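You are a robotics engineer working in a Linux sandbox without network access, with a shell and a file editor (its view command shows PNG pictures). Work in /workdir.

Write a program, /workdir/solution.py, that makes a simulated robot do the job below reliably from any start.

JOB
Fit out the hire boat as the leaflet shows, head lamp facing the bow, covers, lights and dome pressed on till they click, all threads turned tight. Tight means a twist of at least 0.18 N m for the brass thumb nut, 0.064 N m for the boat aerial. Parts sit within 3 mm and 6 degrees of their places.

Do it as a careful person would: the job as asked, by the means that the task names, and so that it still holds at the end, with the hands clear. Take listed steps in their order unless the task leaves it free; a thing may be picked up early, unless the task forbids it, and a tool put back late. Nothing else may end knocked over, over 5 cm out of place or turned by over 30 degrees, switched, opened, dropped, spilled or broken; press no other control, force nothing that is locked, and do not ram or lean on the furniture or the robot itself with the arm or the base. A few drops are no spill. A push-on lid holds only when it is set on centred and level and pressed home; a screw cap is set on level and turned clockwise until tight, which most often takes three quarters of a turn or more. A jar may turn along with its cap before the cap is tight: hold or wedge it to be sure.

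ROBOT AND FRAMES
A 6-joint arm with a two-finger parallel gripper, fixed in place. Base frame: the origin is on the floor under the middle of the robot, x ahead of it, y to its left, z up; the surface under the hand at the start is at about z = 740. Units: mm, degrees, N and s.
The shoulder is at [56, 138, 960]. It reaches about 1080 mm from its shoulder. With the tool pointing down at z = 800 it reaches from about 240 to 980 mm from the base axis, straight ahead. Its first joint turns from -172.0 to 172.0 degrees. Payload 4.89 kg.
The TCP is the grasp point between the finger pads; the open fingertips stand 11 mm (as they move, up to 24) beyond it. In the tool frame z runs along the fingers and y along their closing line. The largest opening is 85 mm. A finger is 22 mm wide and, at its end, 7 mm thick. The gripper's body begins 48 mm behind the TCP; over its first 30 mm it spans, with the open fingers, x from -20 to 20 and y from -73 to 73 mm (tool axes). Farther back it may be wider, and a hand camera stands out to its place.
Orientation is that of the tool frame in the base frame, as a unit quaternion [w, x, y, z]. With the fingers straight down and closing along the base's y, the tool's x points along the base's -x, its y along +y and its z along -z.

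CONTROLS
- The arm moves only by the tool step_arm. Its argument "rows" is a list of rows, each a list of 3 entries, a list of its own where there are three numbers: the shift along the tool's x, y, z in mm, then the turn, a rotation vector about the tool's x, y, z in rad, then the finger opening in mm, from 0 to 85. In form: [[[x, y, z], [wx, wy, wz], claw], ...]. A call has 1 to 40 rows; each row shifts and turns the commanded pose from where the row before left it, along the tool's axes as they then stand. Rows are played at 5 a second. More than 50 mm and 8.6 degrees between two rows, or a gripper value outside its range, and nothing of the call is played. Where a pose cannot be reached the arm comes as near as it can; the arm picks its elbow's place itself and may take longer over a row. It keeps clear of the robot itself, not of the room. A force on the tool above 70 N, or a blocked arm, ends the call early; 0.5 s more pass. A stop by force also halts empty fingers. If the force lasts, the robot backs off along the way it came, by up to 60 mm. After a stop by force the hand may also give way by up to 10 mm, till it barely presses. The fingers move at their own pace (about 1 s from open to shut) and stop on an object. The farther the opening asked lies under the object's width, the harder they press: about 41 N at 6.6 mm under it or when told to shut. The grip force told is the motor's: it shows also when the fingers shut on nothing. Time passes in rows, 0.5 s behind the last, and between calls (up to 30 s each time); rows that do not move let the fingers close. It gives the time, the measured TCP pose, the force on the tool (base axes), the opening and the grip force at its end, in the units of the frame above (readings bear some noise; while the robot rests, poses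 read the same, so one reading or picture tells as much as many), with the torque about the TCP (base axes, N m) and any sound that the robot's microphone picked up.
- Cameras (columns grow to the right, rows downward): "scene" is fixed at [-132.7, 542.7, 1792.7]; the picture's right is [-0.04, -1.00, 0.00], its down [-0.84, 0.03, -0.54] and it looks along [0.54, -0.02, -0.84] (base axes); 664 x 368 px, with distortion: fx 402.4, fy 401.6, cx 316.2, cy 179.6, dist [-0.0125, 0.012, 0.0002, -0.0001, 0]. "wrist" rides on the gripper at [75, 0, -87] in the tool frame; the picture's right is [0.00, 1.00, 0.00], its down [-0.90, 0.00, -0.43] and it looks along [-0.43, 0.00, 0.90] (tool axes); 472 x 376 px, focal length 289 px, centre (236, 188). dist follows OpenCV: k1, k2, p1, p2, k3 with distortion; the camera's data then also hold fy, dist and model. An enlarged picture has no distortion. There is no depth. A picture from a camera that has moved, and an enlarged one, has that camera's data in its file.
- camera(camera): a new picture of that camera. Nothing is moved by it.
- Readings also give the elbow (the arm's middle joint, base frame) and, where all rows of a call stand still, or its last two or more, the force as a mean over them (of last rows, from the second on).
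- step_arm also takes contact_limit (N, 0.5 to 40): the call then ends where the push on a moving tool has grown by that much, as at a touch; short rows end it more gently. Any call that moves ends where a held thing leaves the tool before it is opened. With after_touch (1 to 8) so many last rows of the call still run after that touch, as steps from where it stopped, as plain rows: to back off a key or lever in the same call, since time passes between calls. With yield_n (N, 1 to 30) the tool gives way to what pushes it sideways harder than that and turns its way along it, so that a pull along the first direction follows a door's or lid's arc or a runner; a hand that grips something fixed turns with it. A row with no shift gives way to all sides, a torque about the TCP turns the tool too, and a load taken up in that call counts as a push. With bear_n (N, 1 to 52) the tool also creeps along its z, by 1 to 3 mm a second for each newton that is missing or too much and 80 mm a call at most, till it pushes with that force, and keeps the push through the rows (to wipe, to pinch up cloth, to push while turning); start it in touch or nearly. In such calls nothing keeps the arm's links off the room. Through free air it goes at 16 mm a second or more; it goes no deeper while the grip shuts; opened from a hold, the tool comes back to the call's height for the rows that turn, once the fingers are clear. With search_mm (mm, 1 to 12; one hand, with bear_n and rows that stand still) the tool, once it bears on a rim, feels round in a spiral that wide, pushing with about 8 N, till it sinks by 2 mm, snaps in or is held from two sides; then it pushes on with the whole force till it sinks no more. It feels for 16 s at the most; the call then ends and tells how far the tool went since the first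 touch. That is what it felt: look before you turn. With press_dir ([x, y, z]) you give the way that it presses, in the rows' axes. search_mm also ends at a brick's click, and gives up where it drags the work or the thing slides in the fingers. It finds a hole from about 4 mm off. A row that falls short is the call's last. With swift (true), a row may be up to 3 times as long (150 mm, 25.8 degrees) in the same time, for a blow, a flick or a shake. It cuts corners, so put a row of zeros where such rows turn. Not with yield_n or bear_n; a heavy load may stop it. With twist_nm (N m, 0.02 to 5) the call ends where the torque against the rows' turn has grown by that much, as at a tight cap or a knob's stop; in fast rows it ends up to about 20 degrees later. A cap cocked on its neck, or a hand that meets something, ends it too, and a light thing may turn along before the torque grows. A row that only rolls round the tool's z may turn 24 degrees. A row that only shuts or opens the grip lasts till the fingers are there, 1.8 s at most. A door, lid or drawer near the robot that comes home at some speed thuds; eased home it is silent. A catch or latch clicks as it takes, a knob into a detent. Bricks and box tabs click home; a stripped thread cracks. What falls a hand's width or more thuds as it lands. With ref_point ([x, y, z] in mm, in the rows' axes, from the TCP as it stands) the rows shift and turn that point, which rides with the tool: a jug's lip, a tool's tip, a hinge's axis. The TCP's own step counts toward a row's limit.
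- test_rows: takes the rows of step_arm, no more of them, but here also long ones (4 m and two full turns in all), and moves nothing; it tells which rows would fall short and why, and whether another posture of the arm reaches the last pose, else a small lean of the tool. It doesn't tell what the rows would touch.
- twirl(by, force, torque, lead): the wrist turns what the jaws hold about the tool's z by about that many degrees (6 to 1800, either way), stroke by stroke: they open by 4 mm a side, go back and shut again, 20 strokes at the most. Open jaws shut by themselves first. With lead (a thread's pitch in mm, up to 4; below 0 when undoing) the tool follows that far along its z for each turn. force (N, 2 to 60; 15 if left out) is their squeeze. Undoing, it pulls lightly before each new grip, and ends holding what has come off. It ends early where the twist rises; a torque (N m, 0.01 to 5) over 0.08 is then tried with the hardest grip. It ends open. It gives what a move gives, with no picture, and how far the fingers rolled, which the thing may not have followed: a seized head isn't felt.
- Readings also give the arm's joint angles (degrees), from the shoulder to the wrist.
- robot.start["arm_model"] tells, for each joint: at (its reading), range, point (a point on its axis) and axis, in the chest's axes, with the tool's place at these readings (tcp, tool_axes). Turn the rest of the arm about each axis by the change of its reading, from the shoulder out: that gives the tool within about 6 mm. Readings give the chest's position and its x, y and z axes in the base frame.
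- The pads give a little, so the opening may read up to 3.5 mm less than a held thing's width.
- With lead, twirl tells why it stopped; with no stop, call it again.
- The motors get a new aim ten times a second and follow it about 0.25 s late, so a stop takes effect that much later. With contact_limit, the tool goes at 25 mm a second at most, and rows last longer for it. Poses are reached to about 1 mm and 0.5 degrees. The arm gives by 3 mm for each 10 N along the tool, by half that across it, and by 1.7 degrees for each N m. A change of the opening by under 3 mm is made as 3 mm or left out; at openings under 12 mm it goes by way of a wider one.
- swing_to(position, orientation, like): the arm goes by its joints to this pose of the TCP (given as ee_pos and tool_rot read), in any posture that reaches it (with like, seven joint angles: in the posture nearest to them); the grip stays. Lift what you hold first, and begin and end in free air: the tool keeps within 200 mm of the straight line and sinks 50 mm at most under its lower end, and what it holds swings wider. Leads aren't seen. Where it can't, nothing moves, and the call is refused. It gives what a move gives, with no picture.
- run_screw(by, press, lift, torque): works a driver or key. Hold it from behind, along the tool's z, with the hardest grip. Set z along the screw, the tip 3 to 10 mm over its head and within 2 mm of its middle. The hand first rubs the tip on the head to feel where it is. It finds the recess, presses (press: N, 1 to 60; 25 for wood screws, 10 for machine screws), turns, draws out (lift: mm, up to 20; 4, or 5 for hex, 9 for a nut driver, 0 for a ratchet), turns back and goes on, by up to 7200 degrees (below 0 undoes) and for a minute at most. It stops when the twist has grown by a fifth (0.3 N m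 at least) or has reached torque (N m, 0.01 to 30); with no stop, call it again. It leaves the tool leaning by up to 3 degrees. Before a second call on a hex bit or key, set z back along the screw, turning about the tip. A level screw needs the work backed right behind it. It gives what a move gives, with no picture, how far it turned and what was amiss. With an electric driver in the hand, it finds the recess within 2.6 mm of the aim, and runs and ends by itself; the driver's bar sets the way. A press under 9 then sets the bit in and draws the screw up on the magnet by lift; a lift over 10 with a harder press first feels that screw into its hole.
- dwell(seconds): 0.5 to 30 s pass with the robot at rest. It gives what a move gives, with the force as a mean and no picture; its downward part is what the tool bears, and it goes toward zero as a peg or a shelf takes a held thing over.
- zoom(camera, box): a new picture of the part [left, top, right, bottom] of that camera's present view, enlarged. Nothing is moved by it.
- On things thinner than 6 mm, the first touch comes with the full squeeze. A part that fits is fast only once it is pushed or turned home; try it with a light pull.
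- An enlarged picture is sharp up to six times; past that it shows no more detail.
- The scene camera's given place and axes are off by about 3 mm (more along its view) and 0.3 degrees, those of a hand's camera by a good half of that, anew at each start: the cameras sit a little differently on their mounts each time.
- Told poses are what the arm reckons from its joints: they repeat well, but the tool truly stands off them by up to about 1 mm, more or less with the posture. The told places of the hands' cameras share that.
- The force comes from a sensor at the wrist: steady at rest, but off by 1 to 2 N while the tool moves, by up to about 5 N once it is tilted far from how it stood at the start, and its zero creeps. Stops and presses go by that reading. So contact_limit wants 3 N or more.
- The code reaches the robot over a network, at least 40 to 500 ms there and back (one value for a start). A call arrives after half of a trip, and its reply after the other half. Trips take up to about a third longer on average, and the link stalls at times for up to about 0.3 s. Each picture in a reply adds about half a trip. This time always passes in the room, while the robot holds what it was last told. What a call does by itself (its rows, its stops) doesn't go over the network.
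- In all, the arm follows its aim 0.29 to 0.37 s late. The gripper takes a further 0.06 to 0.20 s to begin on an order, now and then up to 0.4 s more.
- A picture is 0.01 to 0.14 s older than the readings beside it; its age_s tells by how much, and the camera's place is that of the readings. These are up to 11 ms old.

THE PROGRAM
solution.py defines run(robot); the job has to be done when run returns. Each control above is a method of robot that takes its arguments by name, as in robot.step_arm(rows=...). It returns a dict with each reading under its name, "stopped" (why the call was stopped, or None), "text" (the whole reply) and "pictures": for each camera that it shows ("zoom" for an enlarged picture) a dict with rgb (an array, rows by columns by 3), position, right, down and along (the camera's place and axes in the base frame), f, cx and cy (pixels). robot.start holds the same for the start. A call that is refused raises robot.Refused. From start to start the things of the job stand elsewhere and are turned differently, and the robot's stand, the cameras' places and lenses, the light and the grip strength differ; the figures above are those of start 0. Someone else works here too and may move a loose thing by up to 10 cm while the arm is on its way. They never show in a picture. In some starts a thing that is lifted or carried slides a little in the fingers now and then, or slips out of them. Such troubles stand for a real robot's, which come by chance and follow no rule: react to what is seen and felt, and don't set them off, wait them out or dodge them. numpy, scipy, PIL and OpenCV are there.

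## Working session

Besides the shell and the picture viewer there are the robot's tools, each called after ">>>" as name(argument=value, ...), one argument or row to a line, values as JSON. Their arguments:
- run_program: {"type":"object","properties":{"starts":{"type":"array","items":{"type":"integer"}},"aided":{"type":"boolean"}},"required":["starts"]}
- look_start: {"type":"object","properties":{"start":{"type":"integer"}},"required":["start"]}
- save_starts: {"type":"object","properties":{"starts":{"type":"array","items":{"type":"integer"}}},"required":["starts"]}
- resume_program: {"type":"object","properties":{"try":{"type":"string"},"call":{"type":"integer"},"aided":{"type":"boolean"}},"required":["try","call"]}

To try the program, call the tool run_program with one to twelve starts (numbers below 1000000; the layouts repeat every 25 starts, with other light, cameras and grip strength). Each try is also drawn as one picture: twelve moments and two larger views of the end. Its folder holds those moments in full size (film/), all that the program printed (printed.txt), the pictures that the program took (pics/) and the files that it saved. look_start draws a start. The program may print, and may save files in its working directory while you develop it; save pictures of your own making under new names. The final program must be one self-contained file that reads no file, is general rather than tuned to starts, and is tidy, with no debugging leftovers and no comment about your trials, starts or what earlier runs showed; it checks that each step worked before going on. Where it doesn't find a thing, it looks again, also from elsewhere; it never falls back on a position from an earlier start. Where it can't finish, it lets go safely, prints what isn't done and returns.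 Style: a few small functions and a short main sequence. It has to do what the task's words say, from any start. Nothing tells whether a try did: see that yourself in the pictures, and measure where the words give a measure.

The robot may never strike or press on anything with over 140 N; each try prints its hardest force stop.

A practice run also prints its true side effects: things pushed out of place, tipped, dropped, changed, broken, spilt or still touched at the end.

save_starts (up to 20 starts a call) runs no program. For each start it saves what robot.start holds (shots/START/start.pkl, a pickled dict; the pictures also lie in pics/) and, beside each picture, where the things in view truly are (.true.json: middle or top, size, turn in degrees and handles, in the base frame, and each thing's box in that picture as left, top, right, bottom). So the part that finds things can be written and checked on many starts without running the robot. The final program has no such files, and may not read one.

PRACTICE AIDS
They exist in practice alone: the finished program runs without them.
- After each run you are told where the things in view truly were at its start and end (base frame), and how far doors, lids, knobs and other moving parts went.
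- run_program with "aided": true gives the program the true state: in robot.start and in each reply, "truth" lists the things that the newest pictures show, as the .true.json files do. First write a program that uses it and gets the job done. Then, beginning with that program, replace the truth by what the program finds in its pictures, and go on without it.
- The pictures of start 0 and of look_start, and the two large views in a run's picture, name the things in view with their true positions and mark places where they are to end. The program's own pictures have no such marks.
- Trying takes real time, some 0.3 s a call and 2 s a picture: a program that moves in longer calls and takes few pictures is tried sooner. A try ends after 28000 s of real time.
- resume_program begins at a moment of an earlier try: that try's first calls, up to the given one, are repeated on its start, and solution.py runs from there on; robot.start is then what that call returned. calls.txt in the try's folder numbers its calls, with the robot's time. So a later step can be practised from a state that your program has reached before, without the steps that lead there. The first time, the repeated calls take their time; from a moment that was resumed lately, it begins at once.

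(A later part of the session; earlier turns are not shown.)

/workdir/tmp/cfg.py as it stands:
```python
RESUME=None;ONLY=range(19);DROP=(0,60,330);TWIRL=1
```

```bash
cd /workdir && cat dbg.py mk.sh build.sh lg.sh sm.sh lib.py p1.py
```

```text
# development only: logging, overlays, checkpoints
import pickle,time,traceback,os
_persist=persist
def do_step(arm,world,step): return _persist(arm,world,step.kind.name,fit_part,step)
def persist(arm,world,name,work,*d):
    if d: return do_step(arm,world,*d)
    os.makedirs('ck',exist_ok=True);pickle.dump((arm.correction,arm.opening,world.hull,world.card,world.area,world.ground,[(t.pose,t.seat,t.last_seen) for t in world.things]),open('ck/tow.pkl','wb'));log('== step tow begins after call',N[0],'overreach',round(overreach(world.hull)))
    return _persist(arm,world,name,work)
np.set_printoptions(precision=1,suppress=True,linewidth=200)
LOG=open('log.txt','w',buffering=1);N=[0];T0=time.time();CUR={}
def log(*a): print(f'[{N[0]}]',*a,file=LOG)
STD=('clock','ee_pos','tool_rot','contact_force','torque:','gripper_','joint','elbow','chest')
class Spy:
    def __init__(s,r): s.r=r;s.start=r.start;s.Refused=r.Refused
    def __getattr__(s,n):
        def f(**k):
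            N[0]+=1;rep=getattr(s.r,n)(**k);CUR['clock']=rep.get('clock') or CUR.get('clock')
            if rep.get('truth') is not None and n in('camera','zoom'): CUR['truth']=rep['truth']
            if n in('camera','zoom'): return rep
            CUR['w']=(CUR.get('w',[])+[rep['gripper_width']])[-3:]
            o={a:b for a,b in k.items() if a!='rows'};ex=[l for l in rep['text'].split('\n') if not l.startswith(STD+('mean force','stops so far')) and l.strip()]
            if 'press_dir' in o: del o['press_dir']
            if (o and n!='dwell' and (rep['stopped'] or list(o)!=['contact_limit'] or CUR.get('tool') is not None)) or ex or rep['stopped']:
                z=f"dz={rep['ee_pos'][2]-CUR['tool'][2,3]:.1f}" if CUR.get('tool') is not None else ''
                log('   ',n,o,z,'F',rep['contact_force'],'M',rep['torque'],'w',rep['gripper_width'],'|',rep['stopped'] and rep['stopped'].replace('the force on the tool changed by as much as was asked; the commanded pose now lies on the row','CONTACT@').split('@')[0],'|',' / '.join(l for l in ex if not (rep['stopped'] and rep['stopped'] in l))[:400])
            return rep
        return f
def overlay(name,v,items):
    im=np.ascontiguousarray(v.rgb[...,::-1]).astype(np.uint8)
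    for sh,T,oth in items:
        for a in v.edges(sh,T,oth,700)[1].round().astype(int): im[a[1],a[0]]=(255,255,0)
    os.makedirs('ov',exist_ok=True);cv2.imwrite(f'ov/{N[0]:04d}_{name}.png',im)
def keep(name,v,*a):
    os.makedirs('dat',exist_ok=True);p=dict(rgb=v.rgb.astype(np.uint8),position=v.told[:3,3],right=v.told[:3,0],down=v.told[:3,1],along=v.told[:3,2],f=v.focal,cx=v.centre[0]+.5,cy=v.centre[1]+.5)
    pickle.dump((p,inv(v.told)@v.camera,*a),open(f'dat/{N[0]:04d}_{name}.pkl','wb'))
def wrapf(name,after=None,before=None):
    f=globals()[name]
    def g(*a,**k):
        b=before(*a,**k) if before else None
        try: r=f(*a,**k)
        except Trouble as e:
            if name!='do_step' and not hasattr(e,'x'): e.x=1;log(' !!',name,e,'w',CUR.get('w'))
            raise
        if after: after(r,b,*a,**k)
        return r
    globals()[name]=g
_look=Arm.look
def look(s,*a,**k): CUR['view']=_look(s,*a,**k);return CUR['view']
Arm.look=look
def a_gauge(r,b,arm,world,*also):
    v=CUR['view'];k=arm.held.kind;P=shift(0,0,fingertip(arm.width)-8);d=between(P,arm.in_hand@inv(b)@P);su=support(k.shape,v.tool@arm.in_hand,v)
    if also or abs(d).max()>.8 or su<.6: log('  gauge'+'*'*len(also),d,f'sup {su:.2f} w {arm.width}')
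    overlay('hand',v,[(k.shape,v.tool@arm.in_hand,())]);keep('hand',v,k.name,b,arm.in_hand,arm.width,bool(also))
wrapf('gauge',a_gauge,lambda arm,*a:arm.in_hand)
def a_lamp(r,b,arm,world): log('  lamp flipped' if abs(between(b,arm.in_hand)).max()>90 else '  lamp kept',round(support(Shape(LENSES),CUR['view'].tool@arm.in_hand,CUR['view']),2))
wrapf('face_lamp',a_lamp,lambda arm,w:arm.in_hand)
def cls(T): return 'up' if T[2,2]>.9 else 'top' if T[2,2]<-.9 else ('x' if abs(T[2,0])>.7 else 'y')
NAMES={'hopper':'bait hopper','power pack':'boat power pack','green light':'green side','red light':'red side'}
def truly(t,c):
    tr=[x for x in CUR.get('truth') or [] if NAMES.get(t.kind.name,t.kind.name) in x['name']]
    if not tr: return ''
    x=min(tr,key=lambda x:norm(c-x['centre']));return f"true d{norm(c-x['centre']):.0f} tilt{x['tilt']}"
def pk(v): return (dict(rgb=v.rgb.astype(np.uint8),position=v.told[:3,3],right=v.told[:3,0],down=v.told[:3,1],along=v.told[:3,2],f=v.focal,cx=v.centre[0]+.5,cy=v.centre[1]+.5),inv(v.told)@v.camera)
_lie=lie_of
def lie_of(kind,views,area,others):
    T=_lie(kind,views,area,others);CUR['lie']=(len(views),-1 if T is None else likeness(kind,T,views,others)[0])
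    os.makedirs('dat',exist_ok=True);pickle.dump((kind.name,[pk(v) for v in views],area,T),open(f'dat/{N[0]:04d}_lie.pkl','wb'));return T
def a_exam(r,b,arm,world,t,guess):
    g=moved(guess,t.shape.middle)
    if t.pose is None: log('  examine',t.kind.name,'NOT THERE',g,'n%d like %.2f'%CUR['lie'],truly(t,g))
    else: c=moved(t.pose,t.shape.middle);log('  examine',t.kind.name,cls(t.pose),f'off {norm(c-g):.0f}','n%d like %.2f'%CUR['lie'],truly(t,c),'vouched'*bool(t.vouched))
wrapf('examine',a_exam)
wrapf('towing',lambda r,b,w:r.any() and log('  towing',r,[t.kind.name for t in in_the_way(w,r)]))
wrapf('tow',lambda r,b,arm,w:log('  towed',between(b,w.hull)),lambda arm,w:w.hull)
wrapf('move_aside',None,lambda arm,w,t,g,r:log('  aside',t.kind.name,g and f'lean {lean(t.pose@g.entry):.0f} skew {g.skew}'))
wrapf('drag',lambda r,b,arm,world,t:log('  dragged'))
wrapf('seated',lambda r,b,*a:None if r and N[0]-b<3 else log('  seated?',r,N[0]-b),lambda *a:N[0])
def a_search(r,b,arm,world,k):
    if N[0]>b: log('  searched',N[0]-b,'calls; missing',[t.kind.name for t in world.missing()])
wrapf('search',a_search,lambda *a:N[0])
def a_rel(r,b,arm,world,*a):
    v=CUR['view'];o=world.bodies([BOAT])+[(s,v.tool@T) for s,T in arm.load()]
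    d=between(b,world.hull);su=support(HULL_TOP,world.hull,v,o)
    if abs(d).max()>.6 or su<.65: log('  hull',d,f'sup {su:.2f}')
    keep('hull',v,world.hull);overlay('hull',v,[(HULL_TOP,world.hull,o)])
wrapf('relocate',a_rel,lambda arm,world,*a:world.hull)
def a_conf(r,b,arm,world,t):
    v=CUR['view'];(abs(between(b,t.pose)).max()>3) and log('  confirm',between(b,t.pose),f'like {likeness(t.kind,t.pose,[v],world.bodies([t]))[0]:.2f}');overlay('see',v,[(t.kind.shape,t.pose,())]);keep('see',v,t.kind.name,t.pose)
wrapf('confirm',a_conf,lambda arm,world,t:t.pose)
def a_plan(r,b,arm,world,step):
    t,g,rot=r;CUR['tool']=None;log(f'{t.kind.name} {cls(t.pose)} at',t.pose[:3,3].round(),'drag' if g is None else ('mount' if rot is None else 'haul' if rot is t.pose else 'right')+f' tilt {lean(g.tool):.0f} w {g.width} cost {g.cost} skew {g.skew}',f'clock {CUR.get("clock")} real {time.time()-T0:.0f}')
    os.makedirs('ck',exist_ok=True);pickle.dump((arm.correction,arm.opening,world.hull,world.card,world.area,world.ground,[(t.pose,t.seat,t.last_seen) for t in world.things]),open(f'ck/p{N[0]}.pkl','wb'))
    if g is not None and CUR.pop('arm_drop',0): CUR['drop']=RNG.uniform(*DROP[1:])
wrapf('plan',a_plan)
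def a_chk(r,b,arm,world):
    v=CUR['view'];d=between(b[0],world.hull);su=support(HULL_TOP,world.hull,v,world.bodies([BOAT]))
    if N[0]==b[1] or abs(d).max()>3 or su<.68: log('  overview',d[[0,1,5]],f'sup {su:.2f}',N[0]-b[1]);keep('over',v,world.hull)
wrapf('check_hull',a_chk,lambda arm,world:(world.hull,N[0]))
wrapf('lower',None,lambda arm,tool,*a:CUR.update(tool=tool))
wrapf('survey',lambda r,b,arm,world:log('survey missing',[t.kind.name for t in world.missing()]))
wrapf('pick');wrapf('park')
def save(arm,world,step):
    os.makedirs('ck',exist_ok=True);i=STEPS.index(step)
    pickle.dump((arm.correction,arm.opening,world.hull,world.card,world.area,world.ground,[(t.pose,t.seat,t.last_seen) for t in world.things]),open(f'ck/{i}.pkl','wb'));log('== step',i,'begins after call',N[0]);CUR['drop']=None;CUR['arm_drop']=RNG.random()<DROP[0];CUR['lost']=0;CUR['t0']=time.time()
wrapf('do_step',None,save)
import random
RNG=random.Random()
_follow=Arm.follow
def follow(s,poses,pace=48,**o):
    if not s.held: CUR['carried']=0
    if s.held and CUR.get('drop') and not o:
        rows=[];last=s.tool;k=None
        for t in poses:
            d=between(last,t);c=max(1,math.ceil(max(norm(d[:3])/pace,norm(d[3:])/8.4)))
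            for j in range(c):
                st=between(nudge(d*j/c),nudge(d*(j+1)/c));CUR['carried']+=norm(st[:3])
                if k is None and CUR['carried']>CUR['drop']: k=len(rows)
                rows.append([st[:3].tolist(),np.radians(st[3:]).tolist(),0. if k is None else min(85.,s.width+30)])
            last=t
        if k is not None and k<37:
            log('  FORCED DROP after',round(CUR['drop']));CUR['drop']=None
            r=s.robot.step_arm(rows=rows[:k+3]);s.opening=rows[k][2];r['stopped']='the held thing left the tool';s.note(r)
    return _follow(s,poses,pace,**o)
Arm.follow=follow
_run=run
def run(robot):
    robot=Spy(robot);RNG.seed(int(np.asarray(robot.start['pictures']['wrist']['rgb']).sum()))
    try:
        if RESUME:
            N[0]=RESUME[2]
            arm,world=Arm(robot),World()
            arm.correction,arm.opening,world.hull,world.card,world.area,world.ground,P=pickle.load(open(f'/workdir/runs/{RESUME[0]}/ck/{RESUME[1]}.pkl','rb'))
            for t,p in zip(world.things,P): t.pose,t.seat,t.last_seen=p
            for step in STEPS[RESUME[1]:]: do_step(arm,world,step)
        else:
            del STEPS_END[:]
            _run(robot)
    except Exception: log(''.join(l for l in traceback.format_exc().splitlines(True) if '^^' not in l and 'in g' not in l and 'r=f(' not in l)[-700:]);print('EXC')
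    log('end clock',CUR.get('clock'),'real',time.time()-T0)
STEPS_END=[]
class Skip(Exception): pass
_plan=plan
def plan(*a):
    if time.time()-CUR['t0']>1000: raise Skip('too long')
    try: return _plan(*a)
    except Trouble:
        CUR['lost']+=1
        if DROP[0] and CUR['lost']>0: raise Skip('not found')
        raise
_do=do_step
def do_step(arm,world,step):
    i=STEPS.index(step)
    if i in ONLY and not (i in NEEDS and NEEDS[i] in CUR.setdefault('failed',[])):
        try: return _do(arm,world,step)
        except (Trouble,Skip) as e:
            if arm.held or not DROP[0] and not isinstance(e,Skip): raise
            log('GAVE UP',e)
            for t in world.missing():
                if t.kind is step.kind and sum(u.seat is not None for u in world.things)<=i: t.seat=shift(0,0,-2000);break
    CUR.setdefault('failed',[]).append(i)
NEEDS={6:4,7:5,9:8,10:9,11:9,18:8}
_tighten=tighten
def tighten(arm,twist):
    if TWIRL: return _tighten(arm,twist)
    let_go(arm);withdraw(arm)
#!/bin/bash
# mk.sh [only] [try step]: development build
cd /workdir; L=${1:-range(19)}; R=None
if [ -n "$2" ]; then C=$(grep "== step $3 begins" runs/$2/log.txt | sed 's/.*call //'); R="('$2',$3,$C)"; echo "resume $2 call $C"; fi
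echo "RESUME=$R;ONLY=$L;DROP=${DROP:-(0,60,330)};TWIRL=${TWIRL:-1}" > tmp/cfg.py; ./build.sh dbg.py tmp/cfg.py
#!/bin/bash
# build.sh extra...: solution.py from the sources plus extra files
cd /workdir; python3 - "$@" <<'P'
import sys,glob
fs=sorted(glob.glob('src/[a-z]_*.py'))+sys.argv[1:]
open('solution.py','w').write(open('src/head.py').read()+'\n\n'.join(open(f).read() for f in fs))
P
python3 -c "import ast;ast.parse(open('/workdir/solution.py').read())"
#!/bin/bash
# lg.sh run from to: compact log between calls
awk -v a=$2 -v b=$3 '{n=substr($1,2,length($1)-2)+0; if(n>=a&&n<=b)print}' runs/$1/log.txt | grep -v "== step" | sed -e "s/step_arm //; s/'//g; s/; the commanded pose is now the measured one//; s/| None |/|/; s/stopped in row/row/; s/ M \[[^]]*\]//; s/  */ /g; s/contact_limit/cl/; s/the tool went since the first touch/went/; s/it sank and bears again, or is held from two sides/SANK/;s/the twist at the wrist rose to the torque asked for/TWIST/; s/, force: 20//; s/, lead: 0.8//" | cut -c1-170
#!/bin/bash
# sm.sh run [from to]: only the unusual lines of a log
./lg.sh $1 ${2:-0} ${3:-99999} | grep -v -e "gauge\* .*sup 0.[789]" -e "{cl: [35]}.*CONTACT" -e "bear_n: \(1\|16\|24\|32\)}" -e " up at .* mount " -e " hull \[.*sup 0.[789]" -e "searched [0-9][0-9]\? calls; missing \[\]" -e "} w .*| heard: thud$" -e "dragged" -e "bear_n: 6}" | sed -e 's/ clock.*//; s/ F \[[^]]*\]//; s/it slipped out of the fingers/SLIP/' | cut -c1-130
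# offline access to the sources
import os;os.environ["OMP_NUM_THREADS"]=os.environ["OPENBLAS_NUM_THREADS"]="1"
import glob,pickle,json,time,sys
for _f in ['/workdir/src/head.py']+sorted(glob.glob('/workdir/src/[a-z]_*.py')): exec(compile(open(_f).read(),_f,'exec'))
from mont import mont
np.set_printoptions(precision=2,suppress=True,linewidth=170)
def survey(s): return pickle.load(open(glob.glob(f'/workdir/runs/00[78]_start{s}/views.pkl')[0],'rb'))
def start(s): return pickle.load(open(f'/workdir/shots/{s}/start.pkl','rb'))
def truth(s): return json.load(open(f'/workdir/shots/{s}/pics/000_scene.true.json'))['things']
def loadpic(f):
    d=json.load(open(f[:-4]+'.json'));d={k:(np.array(v) if isinstance(v,list) else v) for k,v in d.items()}
    d['rgb']=cv2.imread(f)[...,::-1].copy();return d
def bgr(v,sc=1): return cv2.resize(np.ascontiguousarray(v.rgb[...,::-1]).astype(np.uint8),None,fx=sc,fy=sc,interpolation=cv2.INTER_CUBIC)
def draw(im,v,shape,T,sc=1,col=(255,255,0),others=()):
    u=v.edges(shape,T,others,2000)[1]
    for a in ((u+.5)*sc-.5).round().astype(int):
        if 0<=a[0]<im.shape[1] and 0<=a[1]<im.shape[0]: im[a[1],a[0]]=col
    return im
def world_of(s,upto=0):
    w=World();w.hull,w.card,w.area,P=pickle.load(open(f'/workdir/tmp/det{s}.pkl','rb'))
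    w.ground+=[moved(T,sh.corners)[:,:2] for sh,T in((HULL,w.hull),(LEAFLET,w.card))]
    for i,(t,T) in enumerate(zip(w.things,P)):
        if T is not None: w.ground.append(moved(T,t.shape.corners)[:,:2])
        if i<upto: t.seat=shift(*STEPS[i].seat)
        else: t.pose=T
    return w
def why(w,tool,opening,ignore=()):
    q=joints_for(tool)
    if q is None: return 'reach'
    f,wr,tool=arm_frames(q);names={id(k.bulk):k.name for k in globals().values() if isinstance(k,Kind)};names.update({id(HULL):'hull',id(LEAFLET):'leaflet',id(WALL):'wall',id(STAND):'stand'})
    B=[(f'hand{i}',Shape([so.corners],spacing=5),tool) for i,so in enumerate(hand(round(opening)).solids)]+[('wrist',WRIST,wr),('fore',FOREARM,f)]
    r=[(moved(T,sh.corners)[:,2].min()-BENCH,n,'bench') for n,sh,T in B]+[(gap(sh,T,*b),n,names[id(b[0])]) for n,sh,T in B for b in w.bodies(ignore)]
    return ' '.join(f'{n}-{m}:{d:.1f}' for d,n,m in sorted(r)[:3])
def ck(run,i):
    w=World();corr,op,w.hull,w.card,w.area,w.ground,P=pickle.load(open(f'/workdir/runs/{run}/ck/{i}.pkl','rb'))[:7]
    for t,p in zip(w.things,P): t.pose,t.seat,t.last_seen=p
    return w,corr
def dat(run,n):
    d=pickle.load(open(glob.glob(f'/workdir/runs/{run}/dat/{n:04d}_*.pkl')[0],'rb'));return (View(d[0],d[1]),*d[2:])
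def drops(pat='014_*'):
    for f in sorted(glob.glob(f'/workdir/runs/{pat}/drop/*.pkl')):
        d=pickle.load(open(f,'rb'));d['id']=f.split('/')[-3].split('start')[1]+'/'+f[-8:-4];yield d
def views_of(d,k): return [View(p,c,round(d['width'])) for p,c in d[k]]
def crop(v,c,r,n=200):
    u=v.project(c);k=r*v.focal/norm(c-v.eye);s=n/2/k
    return cv2.warpAffine(bgr(v),np.array([[s,0,n/2-s*u[0]],[0,s,n/2-s*u[1]]]),(n,n),flags=cv2.INTER_CUBIC)
KINDS={k.name:k for k in list(globals().values()) if isinstance(k,Kind)}
from lib import *
class A: joints=np.zeros(6)
for s in map(int,sys.argv[1:]):
    w=world_of(s);out=[]
    for st in STEPS:
        for n in range(5):
            t0=time.time()
            try: t,g,rot=plan(A,w,st)
            except Trouble as e:
                out.append(f'{st.kind.name} NONE {time.time()-t0:.0f}s');t=next((t for t in w.loose() if t.kind is st.kind),None);break
            if g is None: e=dragging(w,t);out.append(f'{t.kind.name} drag {e and e[1]}');t.pose=shift(*e[1])@t.pose;continue
            c,o=opening_for(w,t,g)
            if rot is not None or lean(g.tool)>1 or c>3 or time.time()-t0>3: out.append(f'{t.kind.name[-6:]}{"" if rot is None else " H" if rot is t.pose else " U"} t{lean(g.tool):.0f} sk{norm(between(g.tool,g.entry)[3:]):.0f} o{o-g.width:.0f}/{c:.0f} {time.time()-t0:.0f}s')
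            if rot is None: break
            T=placing(w,t,inv(g.tool),g.width,parking(w,t,t.pose[:3,3],rot),30)[1];out[-1]+=f' d{norm(T[:2,3]-t.pose[:2,3]):.0f}';t.pose=T
        if t: t.pose=None;t.seat=shift(*st.seat)
    print(s,'|'.join(out),flush=True)
```

```bash
cd /workdir && ./mk.sh "[0]" && tail -3 solution.py
```

```text
RESUME=None;ONLY=[0];DROP=(0,60,330);TWIRL=1
```

>>> run_program(
  starts=[48,73,98],
  aided=true,
)

```text
start 48: the program ran to its end; ended at 386 s after 168 calls; force stops 0; side effects: none; picture: runs/024_start48/film.png
truly, at the start (base frame, mm): hire boat hull middle [741.0, 520.0, 827.0], turned 51.0 degrees; boat power pack middle [1118.0, 19.0, 763.0], turned 13.0 degrees; boat power pack middle [824.0, 155.0, 763.0], turned 29.0 degrees; radio receiver middle [977.0, 27.0, 760.0], turned -28.0 degrees; speed controller middle [808.0, -69.0, 760.0], turned 138.0 degrees; drive motor middle [385.0, 522.0, 764.0], turned -107.0 degrees; drive motor middle [171.0, 585.0, 764.0], turned -171.0 degrees; bait hopper middle [569.0, 708.0, 767.0], turned -20.0 degrees; bait hopper middle [286.0, 527.0, 767.0], turned 34.0 degrees; boat cowl middle [515.0, 292.0, 761.0], turned 121.0 degrees; boat handle middle [824.0, 12.0, 761.0], turned -37.0 degrees; motor cover middle [249.0, 621.0, 760.0], turned -27.0 degrees; motor cover middle [331.0, 676.0, 760.0], turned -11.0 degrees; brass thumb nut middle [954.0, 211.0, 748.0], turned -76.0 degrees; brass thumb nut middle [1044.0, 71.0, 748.0], turned 167.0 degrees; red side light middle [848.0, 355.0, 751.0], turned -167.0 degrees
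truly, at the end (base frame, mm): hire boat hull middle [595.0, 448.0, 827.0], turned 51.0 degrees; boat power pack middle [1118.0, 19.0, 763.0], turned 13.0 degrees; boat power pack middle [600.0, 454.0, 826.0], turned -129.0 degrees; radio receiver middle [977.0, 27.0, 760.0], turned -28.0 degrees; speed controller middle [808.0, -69.0, 760.0], turned 138.0 degrees; drive motor middle [385.0, 522.0, 764.0], turned -107.0 degrees; drive motor middle [171.0, 585.0, 764.0], turned -171.0 degrees; bait hopper middle [409.0, 588.0, 767.0], turned -50.0 degrees; bait hopper middle [286.0, 527.0, 767.0], turned 34.0 degrees; boat cowl middle [595.0, 132.0, 761.0], turned -179.0 degrees; boat handle middle [824.0, 12.0, 761.0], turned -37.0 degrees; motor cover middle [249.0, 621.0, 760.0], turned -27.0 degrees; motor cover middle [331.0, 676.0, 760.0], turned -11.0 degrees; brass thumb nut middle [954.0, 211.0, 748.0], turned -76.0 degrees; brass thumb nut middle [1044.0, 71.0, 748.0], turned 167.0 degrees; red side light middle [848.0, 355.0, 751.0], turned -167.0 degrees
hull: stopped on the way
hull: something isn't where it was seen

start 73: the program ran to its end; ended at 672 s after 300 calls; force stops 0; side effects: none; picture: runs/024_start73/film.png
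truly, at the start (base frame, mm): hire boat hull middle [741.0, 520.0, 827.0], turned 51.0 degrees; boat power pack middle [1118.0, 19.0, 763.0], turned 13.0 degrees; boat power pack middle [824.0, 155.0, 763.0], turned 29.0 degrees; radio receiver middle [977.0, 27.0, 760.0], turned -28.0 degrees; speed controller middle [808.0, -69.0, 760.0], turned 138.0 degrees; drive motor middle [385.0, 522.0, 764.0], turned -107.0 degrees; drive motor middle [171.0, 585.0, 764.0], turned -171.0 degrees; bait hopper middle [570.0, 708.0, 767.0], turned -20.0 degrees; bait hopper middle [286.0, 527.0, 767.0], turned 34.0 degrees; boat cowl middle [515.0, 292.0, 761.0], turned 121.0 degrees; boat handle middle [824.0, 12.0, 761.0], turned -37.0 degrees; motor cover middle [249.0, 621.0, 760.0], turned -27.0 degrees; motor cover middle [331.0, 676.0, 760.0], turned -11.0 degrees; brass thumb nut middle [955.0, 210.0, 748.0], turned -76.0 degrees; brass thumb nut middle [1044.0, 71.0, 748.0], turned 167.0 degrees; red side light middle [848.0, 355.0, 751.0], turned -167.0 degrees
truly, at the end (base frame, mm): hire boat hull middle [595.0, 446.0, 827.0], turned 51.0 degrees; boat power pack middle [1118.0, 19.0, 763.0], turned 13.0 degrees; boat power pack middle [600.0, 452.0, 826.0], turned -129.0 degrees; radio receiver middle [977.0, 27.0, 760.0], turned -28.0 degrees; speed controller middle [808.0, -69.0, 760.0], turned 138.0 degrees; drive motor middle [385.0, 522.0, 764.0], turned -107.0 degrees; drive motor middle [171.0, 585.0, 764.0], turned -171.0 degrees; bait hopper middle [409.0, 588.0, 767.0], turned -50.0 degrees; bait hopper middle [286.0, 527.0, 767.0], turned 34.0 degrees; boat cowl middle [679.0, 215.0, 761.0], turned 31.0 degrees; boat handle middle [824.0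, 12.0, 761.0], turned -37.0 degrees; motor cover middle [249.0, 621.0, 760.0], turned -27.0 degrees; motor cover middle [331.0, 676.0, 760.0], turned -11.0 degrees; brass thumb nut middle [955.0, 210.0, 748.0], turned -76.0 degrees; brass thumb nut middle [1044.0, 71.0, 748.0], turned 167.0 degrees; red side light middle [848.0, 355.0, 751.0], turned -167.0 degrees
hull: it slipped out of the fingers
hull: something isn't where it was seen

start 98: the program ran to its end; ended at 309 s after 140 calls; force stops 0; side effects: none; picture: runs/024_start98/film.png
truly, at the start (base frame, mm): hire boat hull middle [741.0, 520.0, 827.0], turned 51.0 degrees; boat power pack middle [1118.0, 19.0, 763.0], turned 13.0 degrees; boat power pack middle [824.0, 155.0, 763.0], turned 29.0 degrees; radio receiver middle [977.0, 27.0, 760.0], turned -28.0 degrees; speed controller middle [808.0, -69.0, 760.0], turned 138.0 degrees; drive motor middle [385.0, 522.0, 764.0], turned -107.0 degrees; drive motor middle [171.0, 585.0, 764.0], turned -171.0 degrees; bait hopper middle [570.0, 708.0, 767.0], turned -20.0 degrees; bait hopper middle [286.0, 527.0, 767.0], turned 34.0 degrees; boat cowl middle [515.0, 292.0, 761.0], turned 121.0 degrees; boat handle middle [824.0, 12.0, 761.0], turned -37.0 degrees; motor cover middle [249.0, 621.0, 760.0], turned -27.0 degrees; motor cover middle [331.0, 676.0, 760.0], turned -11.0 degrees; brass thumb nut middle [955.0, 210.0, 748.0], turned -76.0 degrees; brass thumb nut middle [1044.0, 71.0, 748.0], turned 167.0 degrees; red side light middle [848.0, 355.0, 751.0], turned -167.0 degrees
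truly, at the end (base frame, mm): hire boat hull middle [596.0, 446.0, 827.0], turned 52.0 degrees; boat power pack middle [1118.0, 19.0, 763.0], turned 13.0 degrees; boat power pack middle [601.0, 452.0, 826.0], turned -128.0 degrees; radio receiver middle [977.0, 27.0, 760.0], turned -28.0 degrees; speed controller middle [808.0, -69.0, 760.0], turned 138.0 degrees; drive motor middle [385.0, 522.0, 764.0], turned -107.0 degrees; drive motor middle [171.0, 585.0, 764.0], turned -171.0 degrees; bait hopper middle [451.0, 588.0, 767.0], turned -139.0 degrees; bait hopper middle [286.0, 527.0, 767.0], turned 34.0 degrees; boat cowl middle [595.0, 132.0, 761.0], turned -180.0 degrees; boat handle middle [824.0, 12.0, 761.0], turned -37.0 degrees; motor cover middle [249.0, 621.0, 760.0], turned -27.0 degrees; motor cover middle [331.0, 676.0, 760.0], turned -11.0 degrees; brass thumb nut middle [955.0, 210.0, 748.0], turned -76.0 degrees; red side light middle [848.0, 355.0, 751.0], turned -167.0 degrees; head lamp middle [948.0, -124.0, 755.0], turned -3.0 degrees
```

```bash
cd /workdir; for s in 48 73 98; do echo "--- $s"; ./lg.sh 024_start$s 0 9999; done
```

```text
--- 48
[31] survey missing []
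[34] towing [-137.2 -91.7 0. ] [cowl]
[34] aside cowl lean 0 skew 0
[45] gauge* [ 0.2 0.1 0.1 0. 0. -0. ] sup 0.89 w 54.0
[50] {cl: 3} F [0.3, -0.2, 0.7] w 54.0 | row 8: CONTACT | 
[63] {} F [-0.4, 1.2, -0.6] w 62.1 | out of reach, approached as far as the arm can: row 10 (row 10: the arm would meet the robots body; short by 17.0 mm and 2.0 degrees)
[63] examine cowl up off 0 n3 like 0.59 true d1 tilt0 vouched
[64] {} F [-0.3, 1.0, -0.5] w 62.1 | out of reach, approached as far as the arm can: row 1 (row 1: the arm would meet the robots body; short by 5.0 mm and 0.0 degrees)
[64] towing [-148. -73. 0.] [hopper]
[64] aside hopper lean 3 skew 0
[65] {} F [-0.1, 1.1, -0.5] w 23.1 | out of reach, approached as far as the arm can: row 1 (row 1: the arm would meet the robots body; short by 8.0 mm and 0.0 degrees)
[65] !! pick stopped on the way w [62.1, 62.1, 23.1]
[68] towing [-148. -73. 0.] [hopper]
[68] aside hopper lean 3 skew 0
[72] !! confirm something isnt where it was seen w [23.1, 23.1, 23.1]
[90] examine drive motor up off 1 n4 like 0.38 true d1 tilt0 vouched
[90] searched 15 calls; missing []
[90] towing [-148. -73. 0.] [hopper]
[90] aside hopper lean 3 skew 0
[101] gauge* [-0.5 -0.2 1. 0.6 -0. 0. ] sup 0.68 w 2.7
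[104] gauge [0.4 0.2 0.6 0.5 1.2 0. ] sup 0.82 w 2.7
[106] {cl: 3} F [0.9, 0.3, 0.7] w 2.7 | row 8: CONTACT | 
[121] examine hopper up off 1 n4 like 0.71 true d1 tilt0 vouched
[124] towing [-148. -73. 0.] []
[131] towed [-147.5 69.9 0. 0. 0. -0.2]
[137] power pack up at [824. 155. 741.] mount tilt 0 w 36 cost 3.0 skew 0 clock 340.1 real 456
[148] gauge* [-0. 0. 0. -0. -0. 0.] sup 0.95 w 36.0
[162] {cl: 5} dz=1.0 F [1.0, -0.5, 0.4] w 36.0 | row 11: CONTACT | 
[168] end clock 386.2 real 503.07933950424194
--- 73
[31] survey missing []
[34] towing [-137.2 -91.7 0. ] [cowl]
[34] aside cowl lean 0 skew 0
[43] {} F [-0.3, 0.4, -0.4] w 32.8 | row 6: the held thing left the tool | 
[43] !! pick it slipped out of the fingers w [74.4, 54.1, 32.8]
[61] examine cowl up off 0 n4 like 0.60 true d1 tilt0 
[61] searched 15 calls; missing []
[61] towing [-137.2 -91.7 0. ] [cowl]
[61] aside cowl lean 0 skew 0
[72] gauge* [ 0.7 0.4 -0.6 0. 0. 0. ] sup 0.92 w 54.1
[75] gauge [ 0.5 -0.1 3.5 0. 3.3 -0. ] sup 0.79 w 54.1
[77] {cl: 3} F [-0.5, -0.1, 0.2] w 54.1 | row 10: CONTACT | 
[92] examine cowl up off 1 n4 like 0.55 true d1 tilt0 vouched
[95] towing [-137.2 -91.7 0. ] [cowl]
[95] aside cowl lean 0 skew 0
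[106] gauge* [ 0.4 0.3 -0.4 -0. 0. 0. ] sup 0.82 w 54.1
[109] gauge [ 1. 0. 2.4 0. 2.5 -0. ] sup 0.79 w 54.1
[111] {cl: 3} F [-1.3, 0.1, 0.0] w 54.1 | row 7: CONTACT | 
[126] examine cowl up off 1 n4 like 0.56 true d1 tilt0 vouched
[129] towing [-137.2 -91.7 0. ] [cowl]
[129] aside cowl lean 0 skew 0
[140] gauge* [0.3 0.4 0.4 0. 0. 0. ] sup 0.90 w 54.1
[145] {cl: 3} F [-1.1, 0.2, 0.1] w 54.1 | row 8: CONTACT | 
[160] examine cowl up off 1 n4 like 0.56 true d1 tilt0 vouched
[163] towing [-137.2 -91.7 0. ] [cowl]
[163] aside cowl lean 0 skew 0
[174] gauge* [ 0.5 0.4 0.3 0. -0. 0. ] sup 0.89 w 54.1
[179] {cl: 3} F [-0.7, 0.1, -0.1] w 54.1 | row 8: CONTACT | 
[194] examine cowl up off 1 n4 like 0.56 true d1 tilt0 vouched
[197] towing [-148. -73. 0.] [hopper]
[197] aside hopper lean 3 skew 0
[201] !! confirm something isnt where it was seen w [62.1, 23.2, 23.2]
[219] examine drive motor up off 1 n4 like 0.39 true d1 tilt0 vouched
[219] searched 15 calls; missing []
[219] towing [-148. -73. 0.] [hopper]
[219] aside hopper lean 3 skew 0
[230] gauge* [-0.9 0. 1.2 0.3 -0. 0. ] sup 0.68 w 2.9
[235] {cl: 3} F [-1.2, 0.4, 0.8] w 2.9 | row 10: CONTACT | 
[250] examine hopper up off 0 n4 like 0.73 true d1 tilt0 vouched
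[253] towing [-148. -73. 0.] []
[260] towed [-148.8 68.4 0. 0. 0. 0.1]
[266] power pack up at [823. 156. 741.] mount tilt 0 w 36 cost 3.0 skew 0 clock 607.6 real 766
[277] gauge* [-0.3 0.3 -0.3 0. 0. 0. ] sup 0.94 w 36.0
[280] gauge [ 0.4 0. 5.5 0. -0. 0. ] sup 0.94 w 36.0
[291] {cl: 5} dz=20.3 F [-0.8, 0.7, -1.7] w 36.0 | row 5: CONTACT | 
[292] {bear_n: 10, search_mm: 3.5} dz=-0.3 F [0.4, 3.1, 7.4] w 36.0 | went: [0.5, -0.9, -0.8]
[293] {bear_n: 1} dz=-0.2 F [1.1, 2.7, 0.2] w 36.0 | 
[294] {cl: 5} dz=-0.3 F [1.3, 3.3, 4.1] w 36.0 | 
[300] end clock 671.9 real 843.7001338005066
--- 98
[31] survey missing []
[34] towing [-137.2 -91.7 0. ] [cowl]
[34] aside cowl lean 0 skew 0
[45] gauge* [ 0.7 0.1 -0.6 -0. 0. 0. ] sup 0.94 w 54.1
[50] {cl: 3} F [0.1, -0.2, 0.3] w 54.1 | row 8: CONTACT | 
[63] {} F [0.8, 0.6, -1.7] w 62.1 | out of reach, approached as far as the arm can: row 10 (row 10: the arm would meet the robots body; short by 29.0 mm and 3.0 degrees)
[63] examine cowl up off 1 n3 like 0.54 true d1 tilt0 vouched
[66] towing [-148. -73. 0.] [hopper]
[66] aside hopper lean 3 skew 0
[77] gauge* [ 0.1 -0. 0.2 -0.2 0. -0. ] sup 0.70 w 2.9
[82] {cl: 3} F [0.5, 0.1, 0.5] w 2.9 | row 8: CONTACT | 
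[97] examine hopper up off 1 n4 like 0.73 true d1 tilt0 vouched
[100] towing [-148. -73. 0.] []
[107] towed [-148.3 69. 0. 0. 0. 0.1]
[113] power pack up at [824. 155. 741.] mount tilt 0 w 36 cost 3.0 skew 0 clock 266.5 real 380
[124] gauge* [ 0.3 -0. -0.4 0. -0. -0. ] sup 0.95 w 36.0
[128] hull [ 0.8 -0.1 -0. 0. -0. -0.1] sup 0.85
[134] {cl: 5} dz=0.6 F [0.2, -0.6, -0.1] w 36.0 | row 11: CONTACT | 
[140] end clock 308.5 real 431.34387397766113
```

View /workdir/runs/024_start48/film.png

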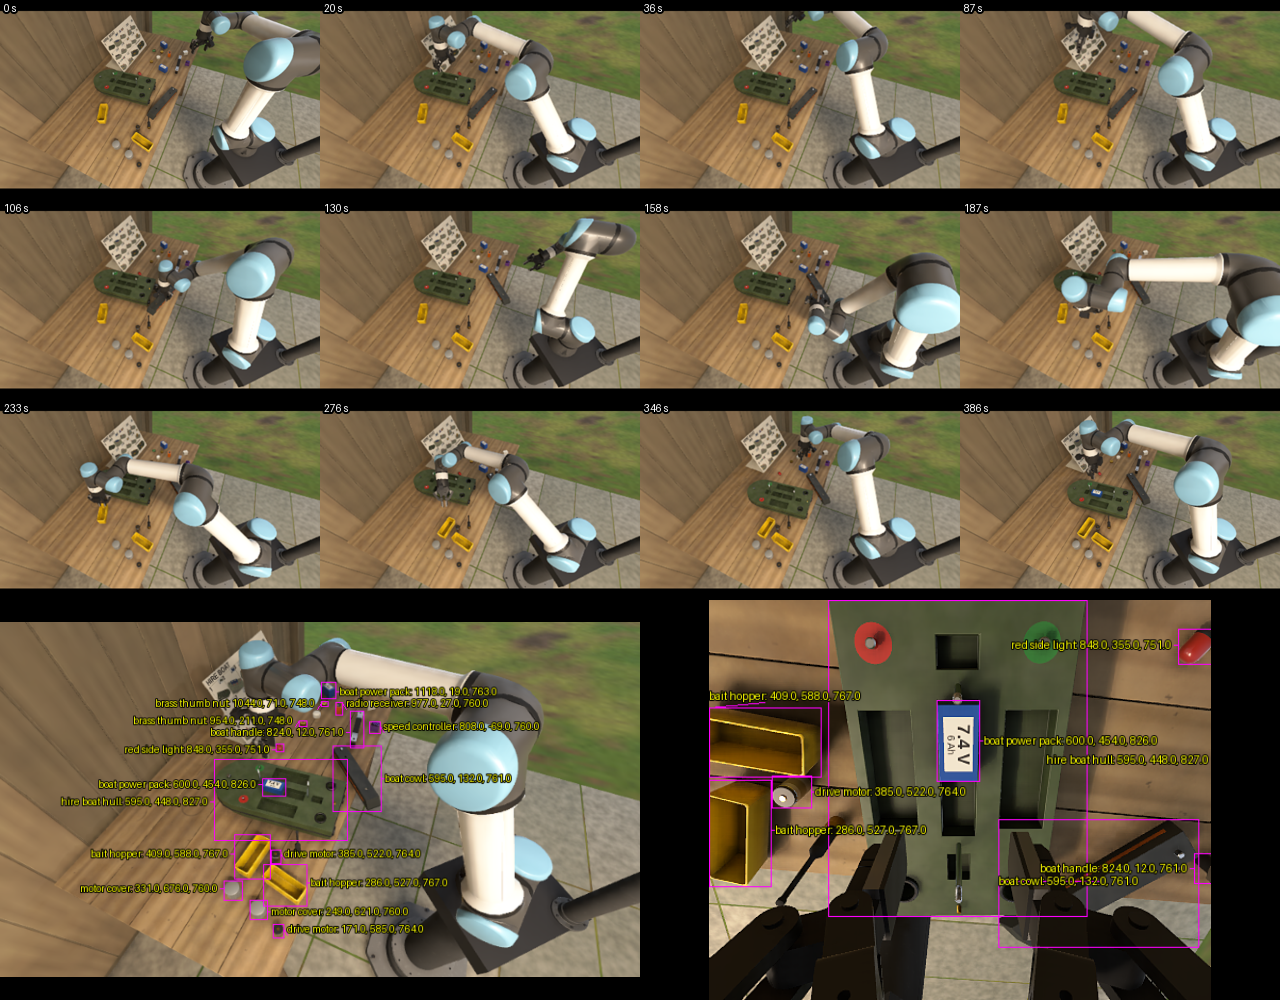

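```bash
cd /workdir && sed -n '60,68p' runs/024_start48/calls.txt | cut -c1-400; grep -l "meet the robot" runs/*/log.txt; grep -c "" runs/024_start48/calls.txt; ls runs/024_start48 runs/024_start48/ck; cat y20.py
```

```text
60 141.4 s step_arm
61 142.7 s dwell
62 142.9 s camera
63 146.2 s step_arm
64 157.9 s step_arm
65 162.7 s step_arm
66 166.8 s step_arm
67 168.1 s dwell
68 168.3 s camera
runs/013_start6/log.txt
runs/014_start11/log.txt
runs/016_start29/log.txt
runs/018_start75/log.txt
runs/018_start79/log.txt
runs/024_start48/log.txt
runs/024_start98/log.txt
168
runs/024_start48:
calls.txt
ck
dat
film
film.png
log.txt
ov
pics
printed.txt
solution.py

runs/024_start48/ck:
0.pkl
p137.pkl
tow.pkl
# det files from a run's first pictures
from y17 import *
import lib,multiprocessing as mp
def job(run):
    s=int(run.split('start')[1]);F=list(pics(run).values())[1:]
    class A:
        correction=np.eye(4);joints=np.zeros(6)
        def look(a): return View(loadpic(F.pop(0)),a.correction,85)
    def ov(a):
        while 1: yield [a.look(),View(loadpic(F.pop(0)))]
    lib.overviews=ov;lib.travel=lambda *a:None;lib.look_at=lambda a,*k:[a.look()]
    a,w=A(),World();find_boat(a,w);calibrate(a,w);lib_survey(a,w)
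    pickle.dump((w.hull,w.card,w.area,[t.pose for t in w.things]),open(f'tmp/det{s%25}.pkl','wb'))
    return s,[t.kind.name for t in w.missing()]
exec(re.search(r'def survey.*?\n\n\n',open('src/f_world.py').read(),re.S)[0].replace('def survey','def lib_survey'),lib.__dict__);lib_survey=lib.lib_survey
print(mp.Pool(2).map(job,sys.argv[1:]))
```

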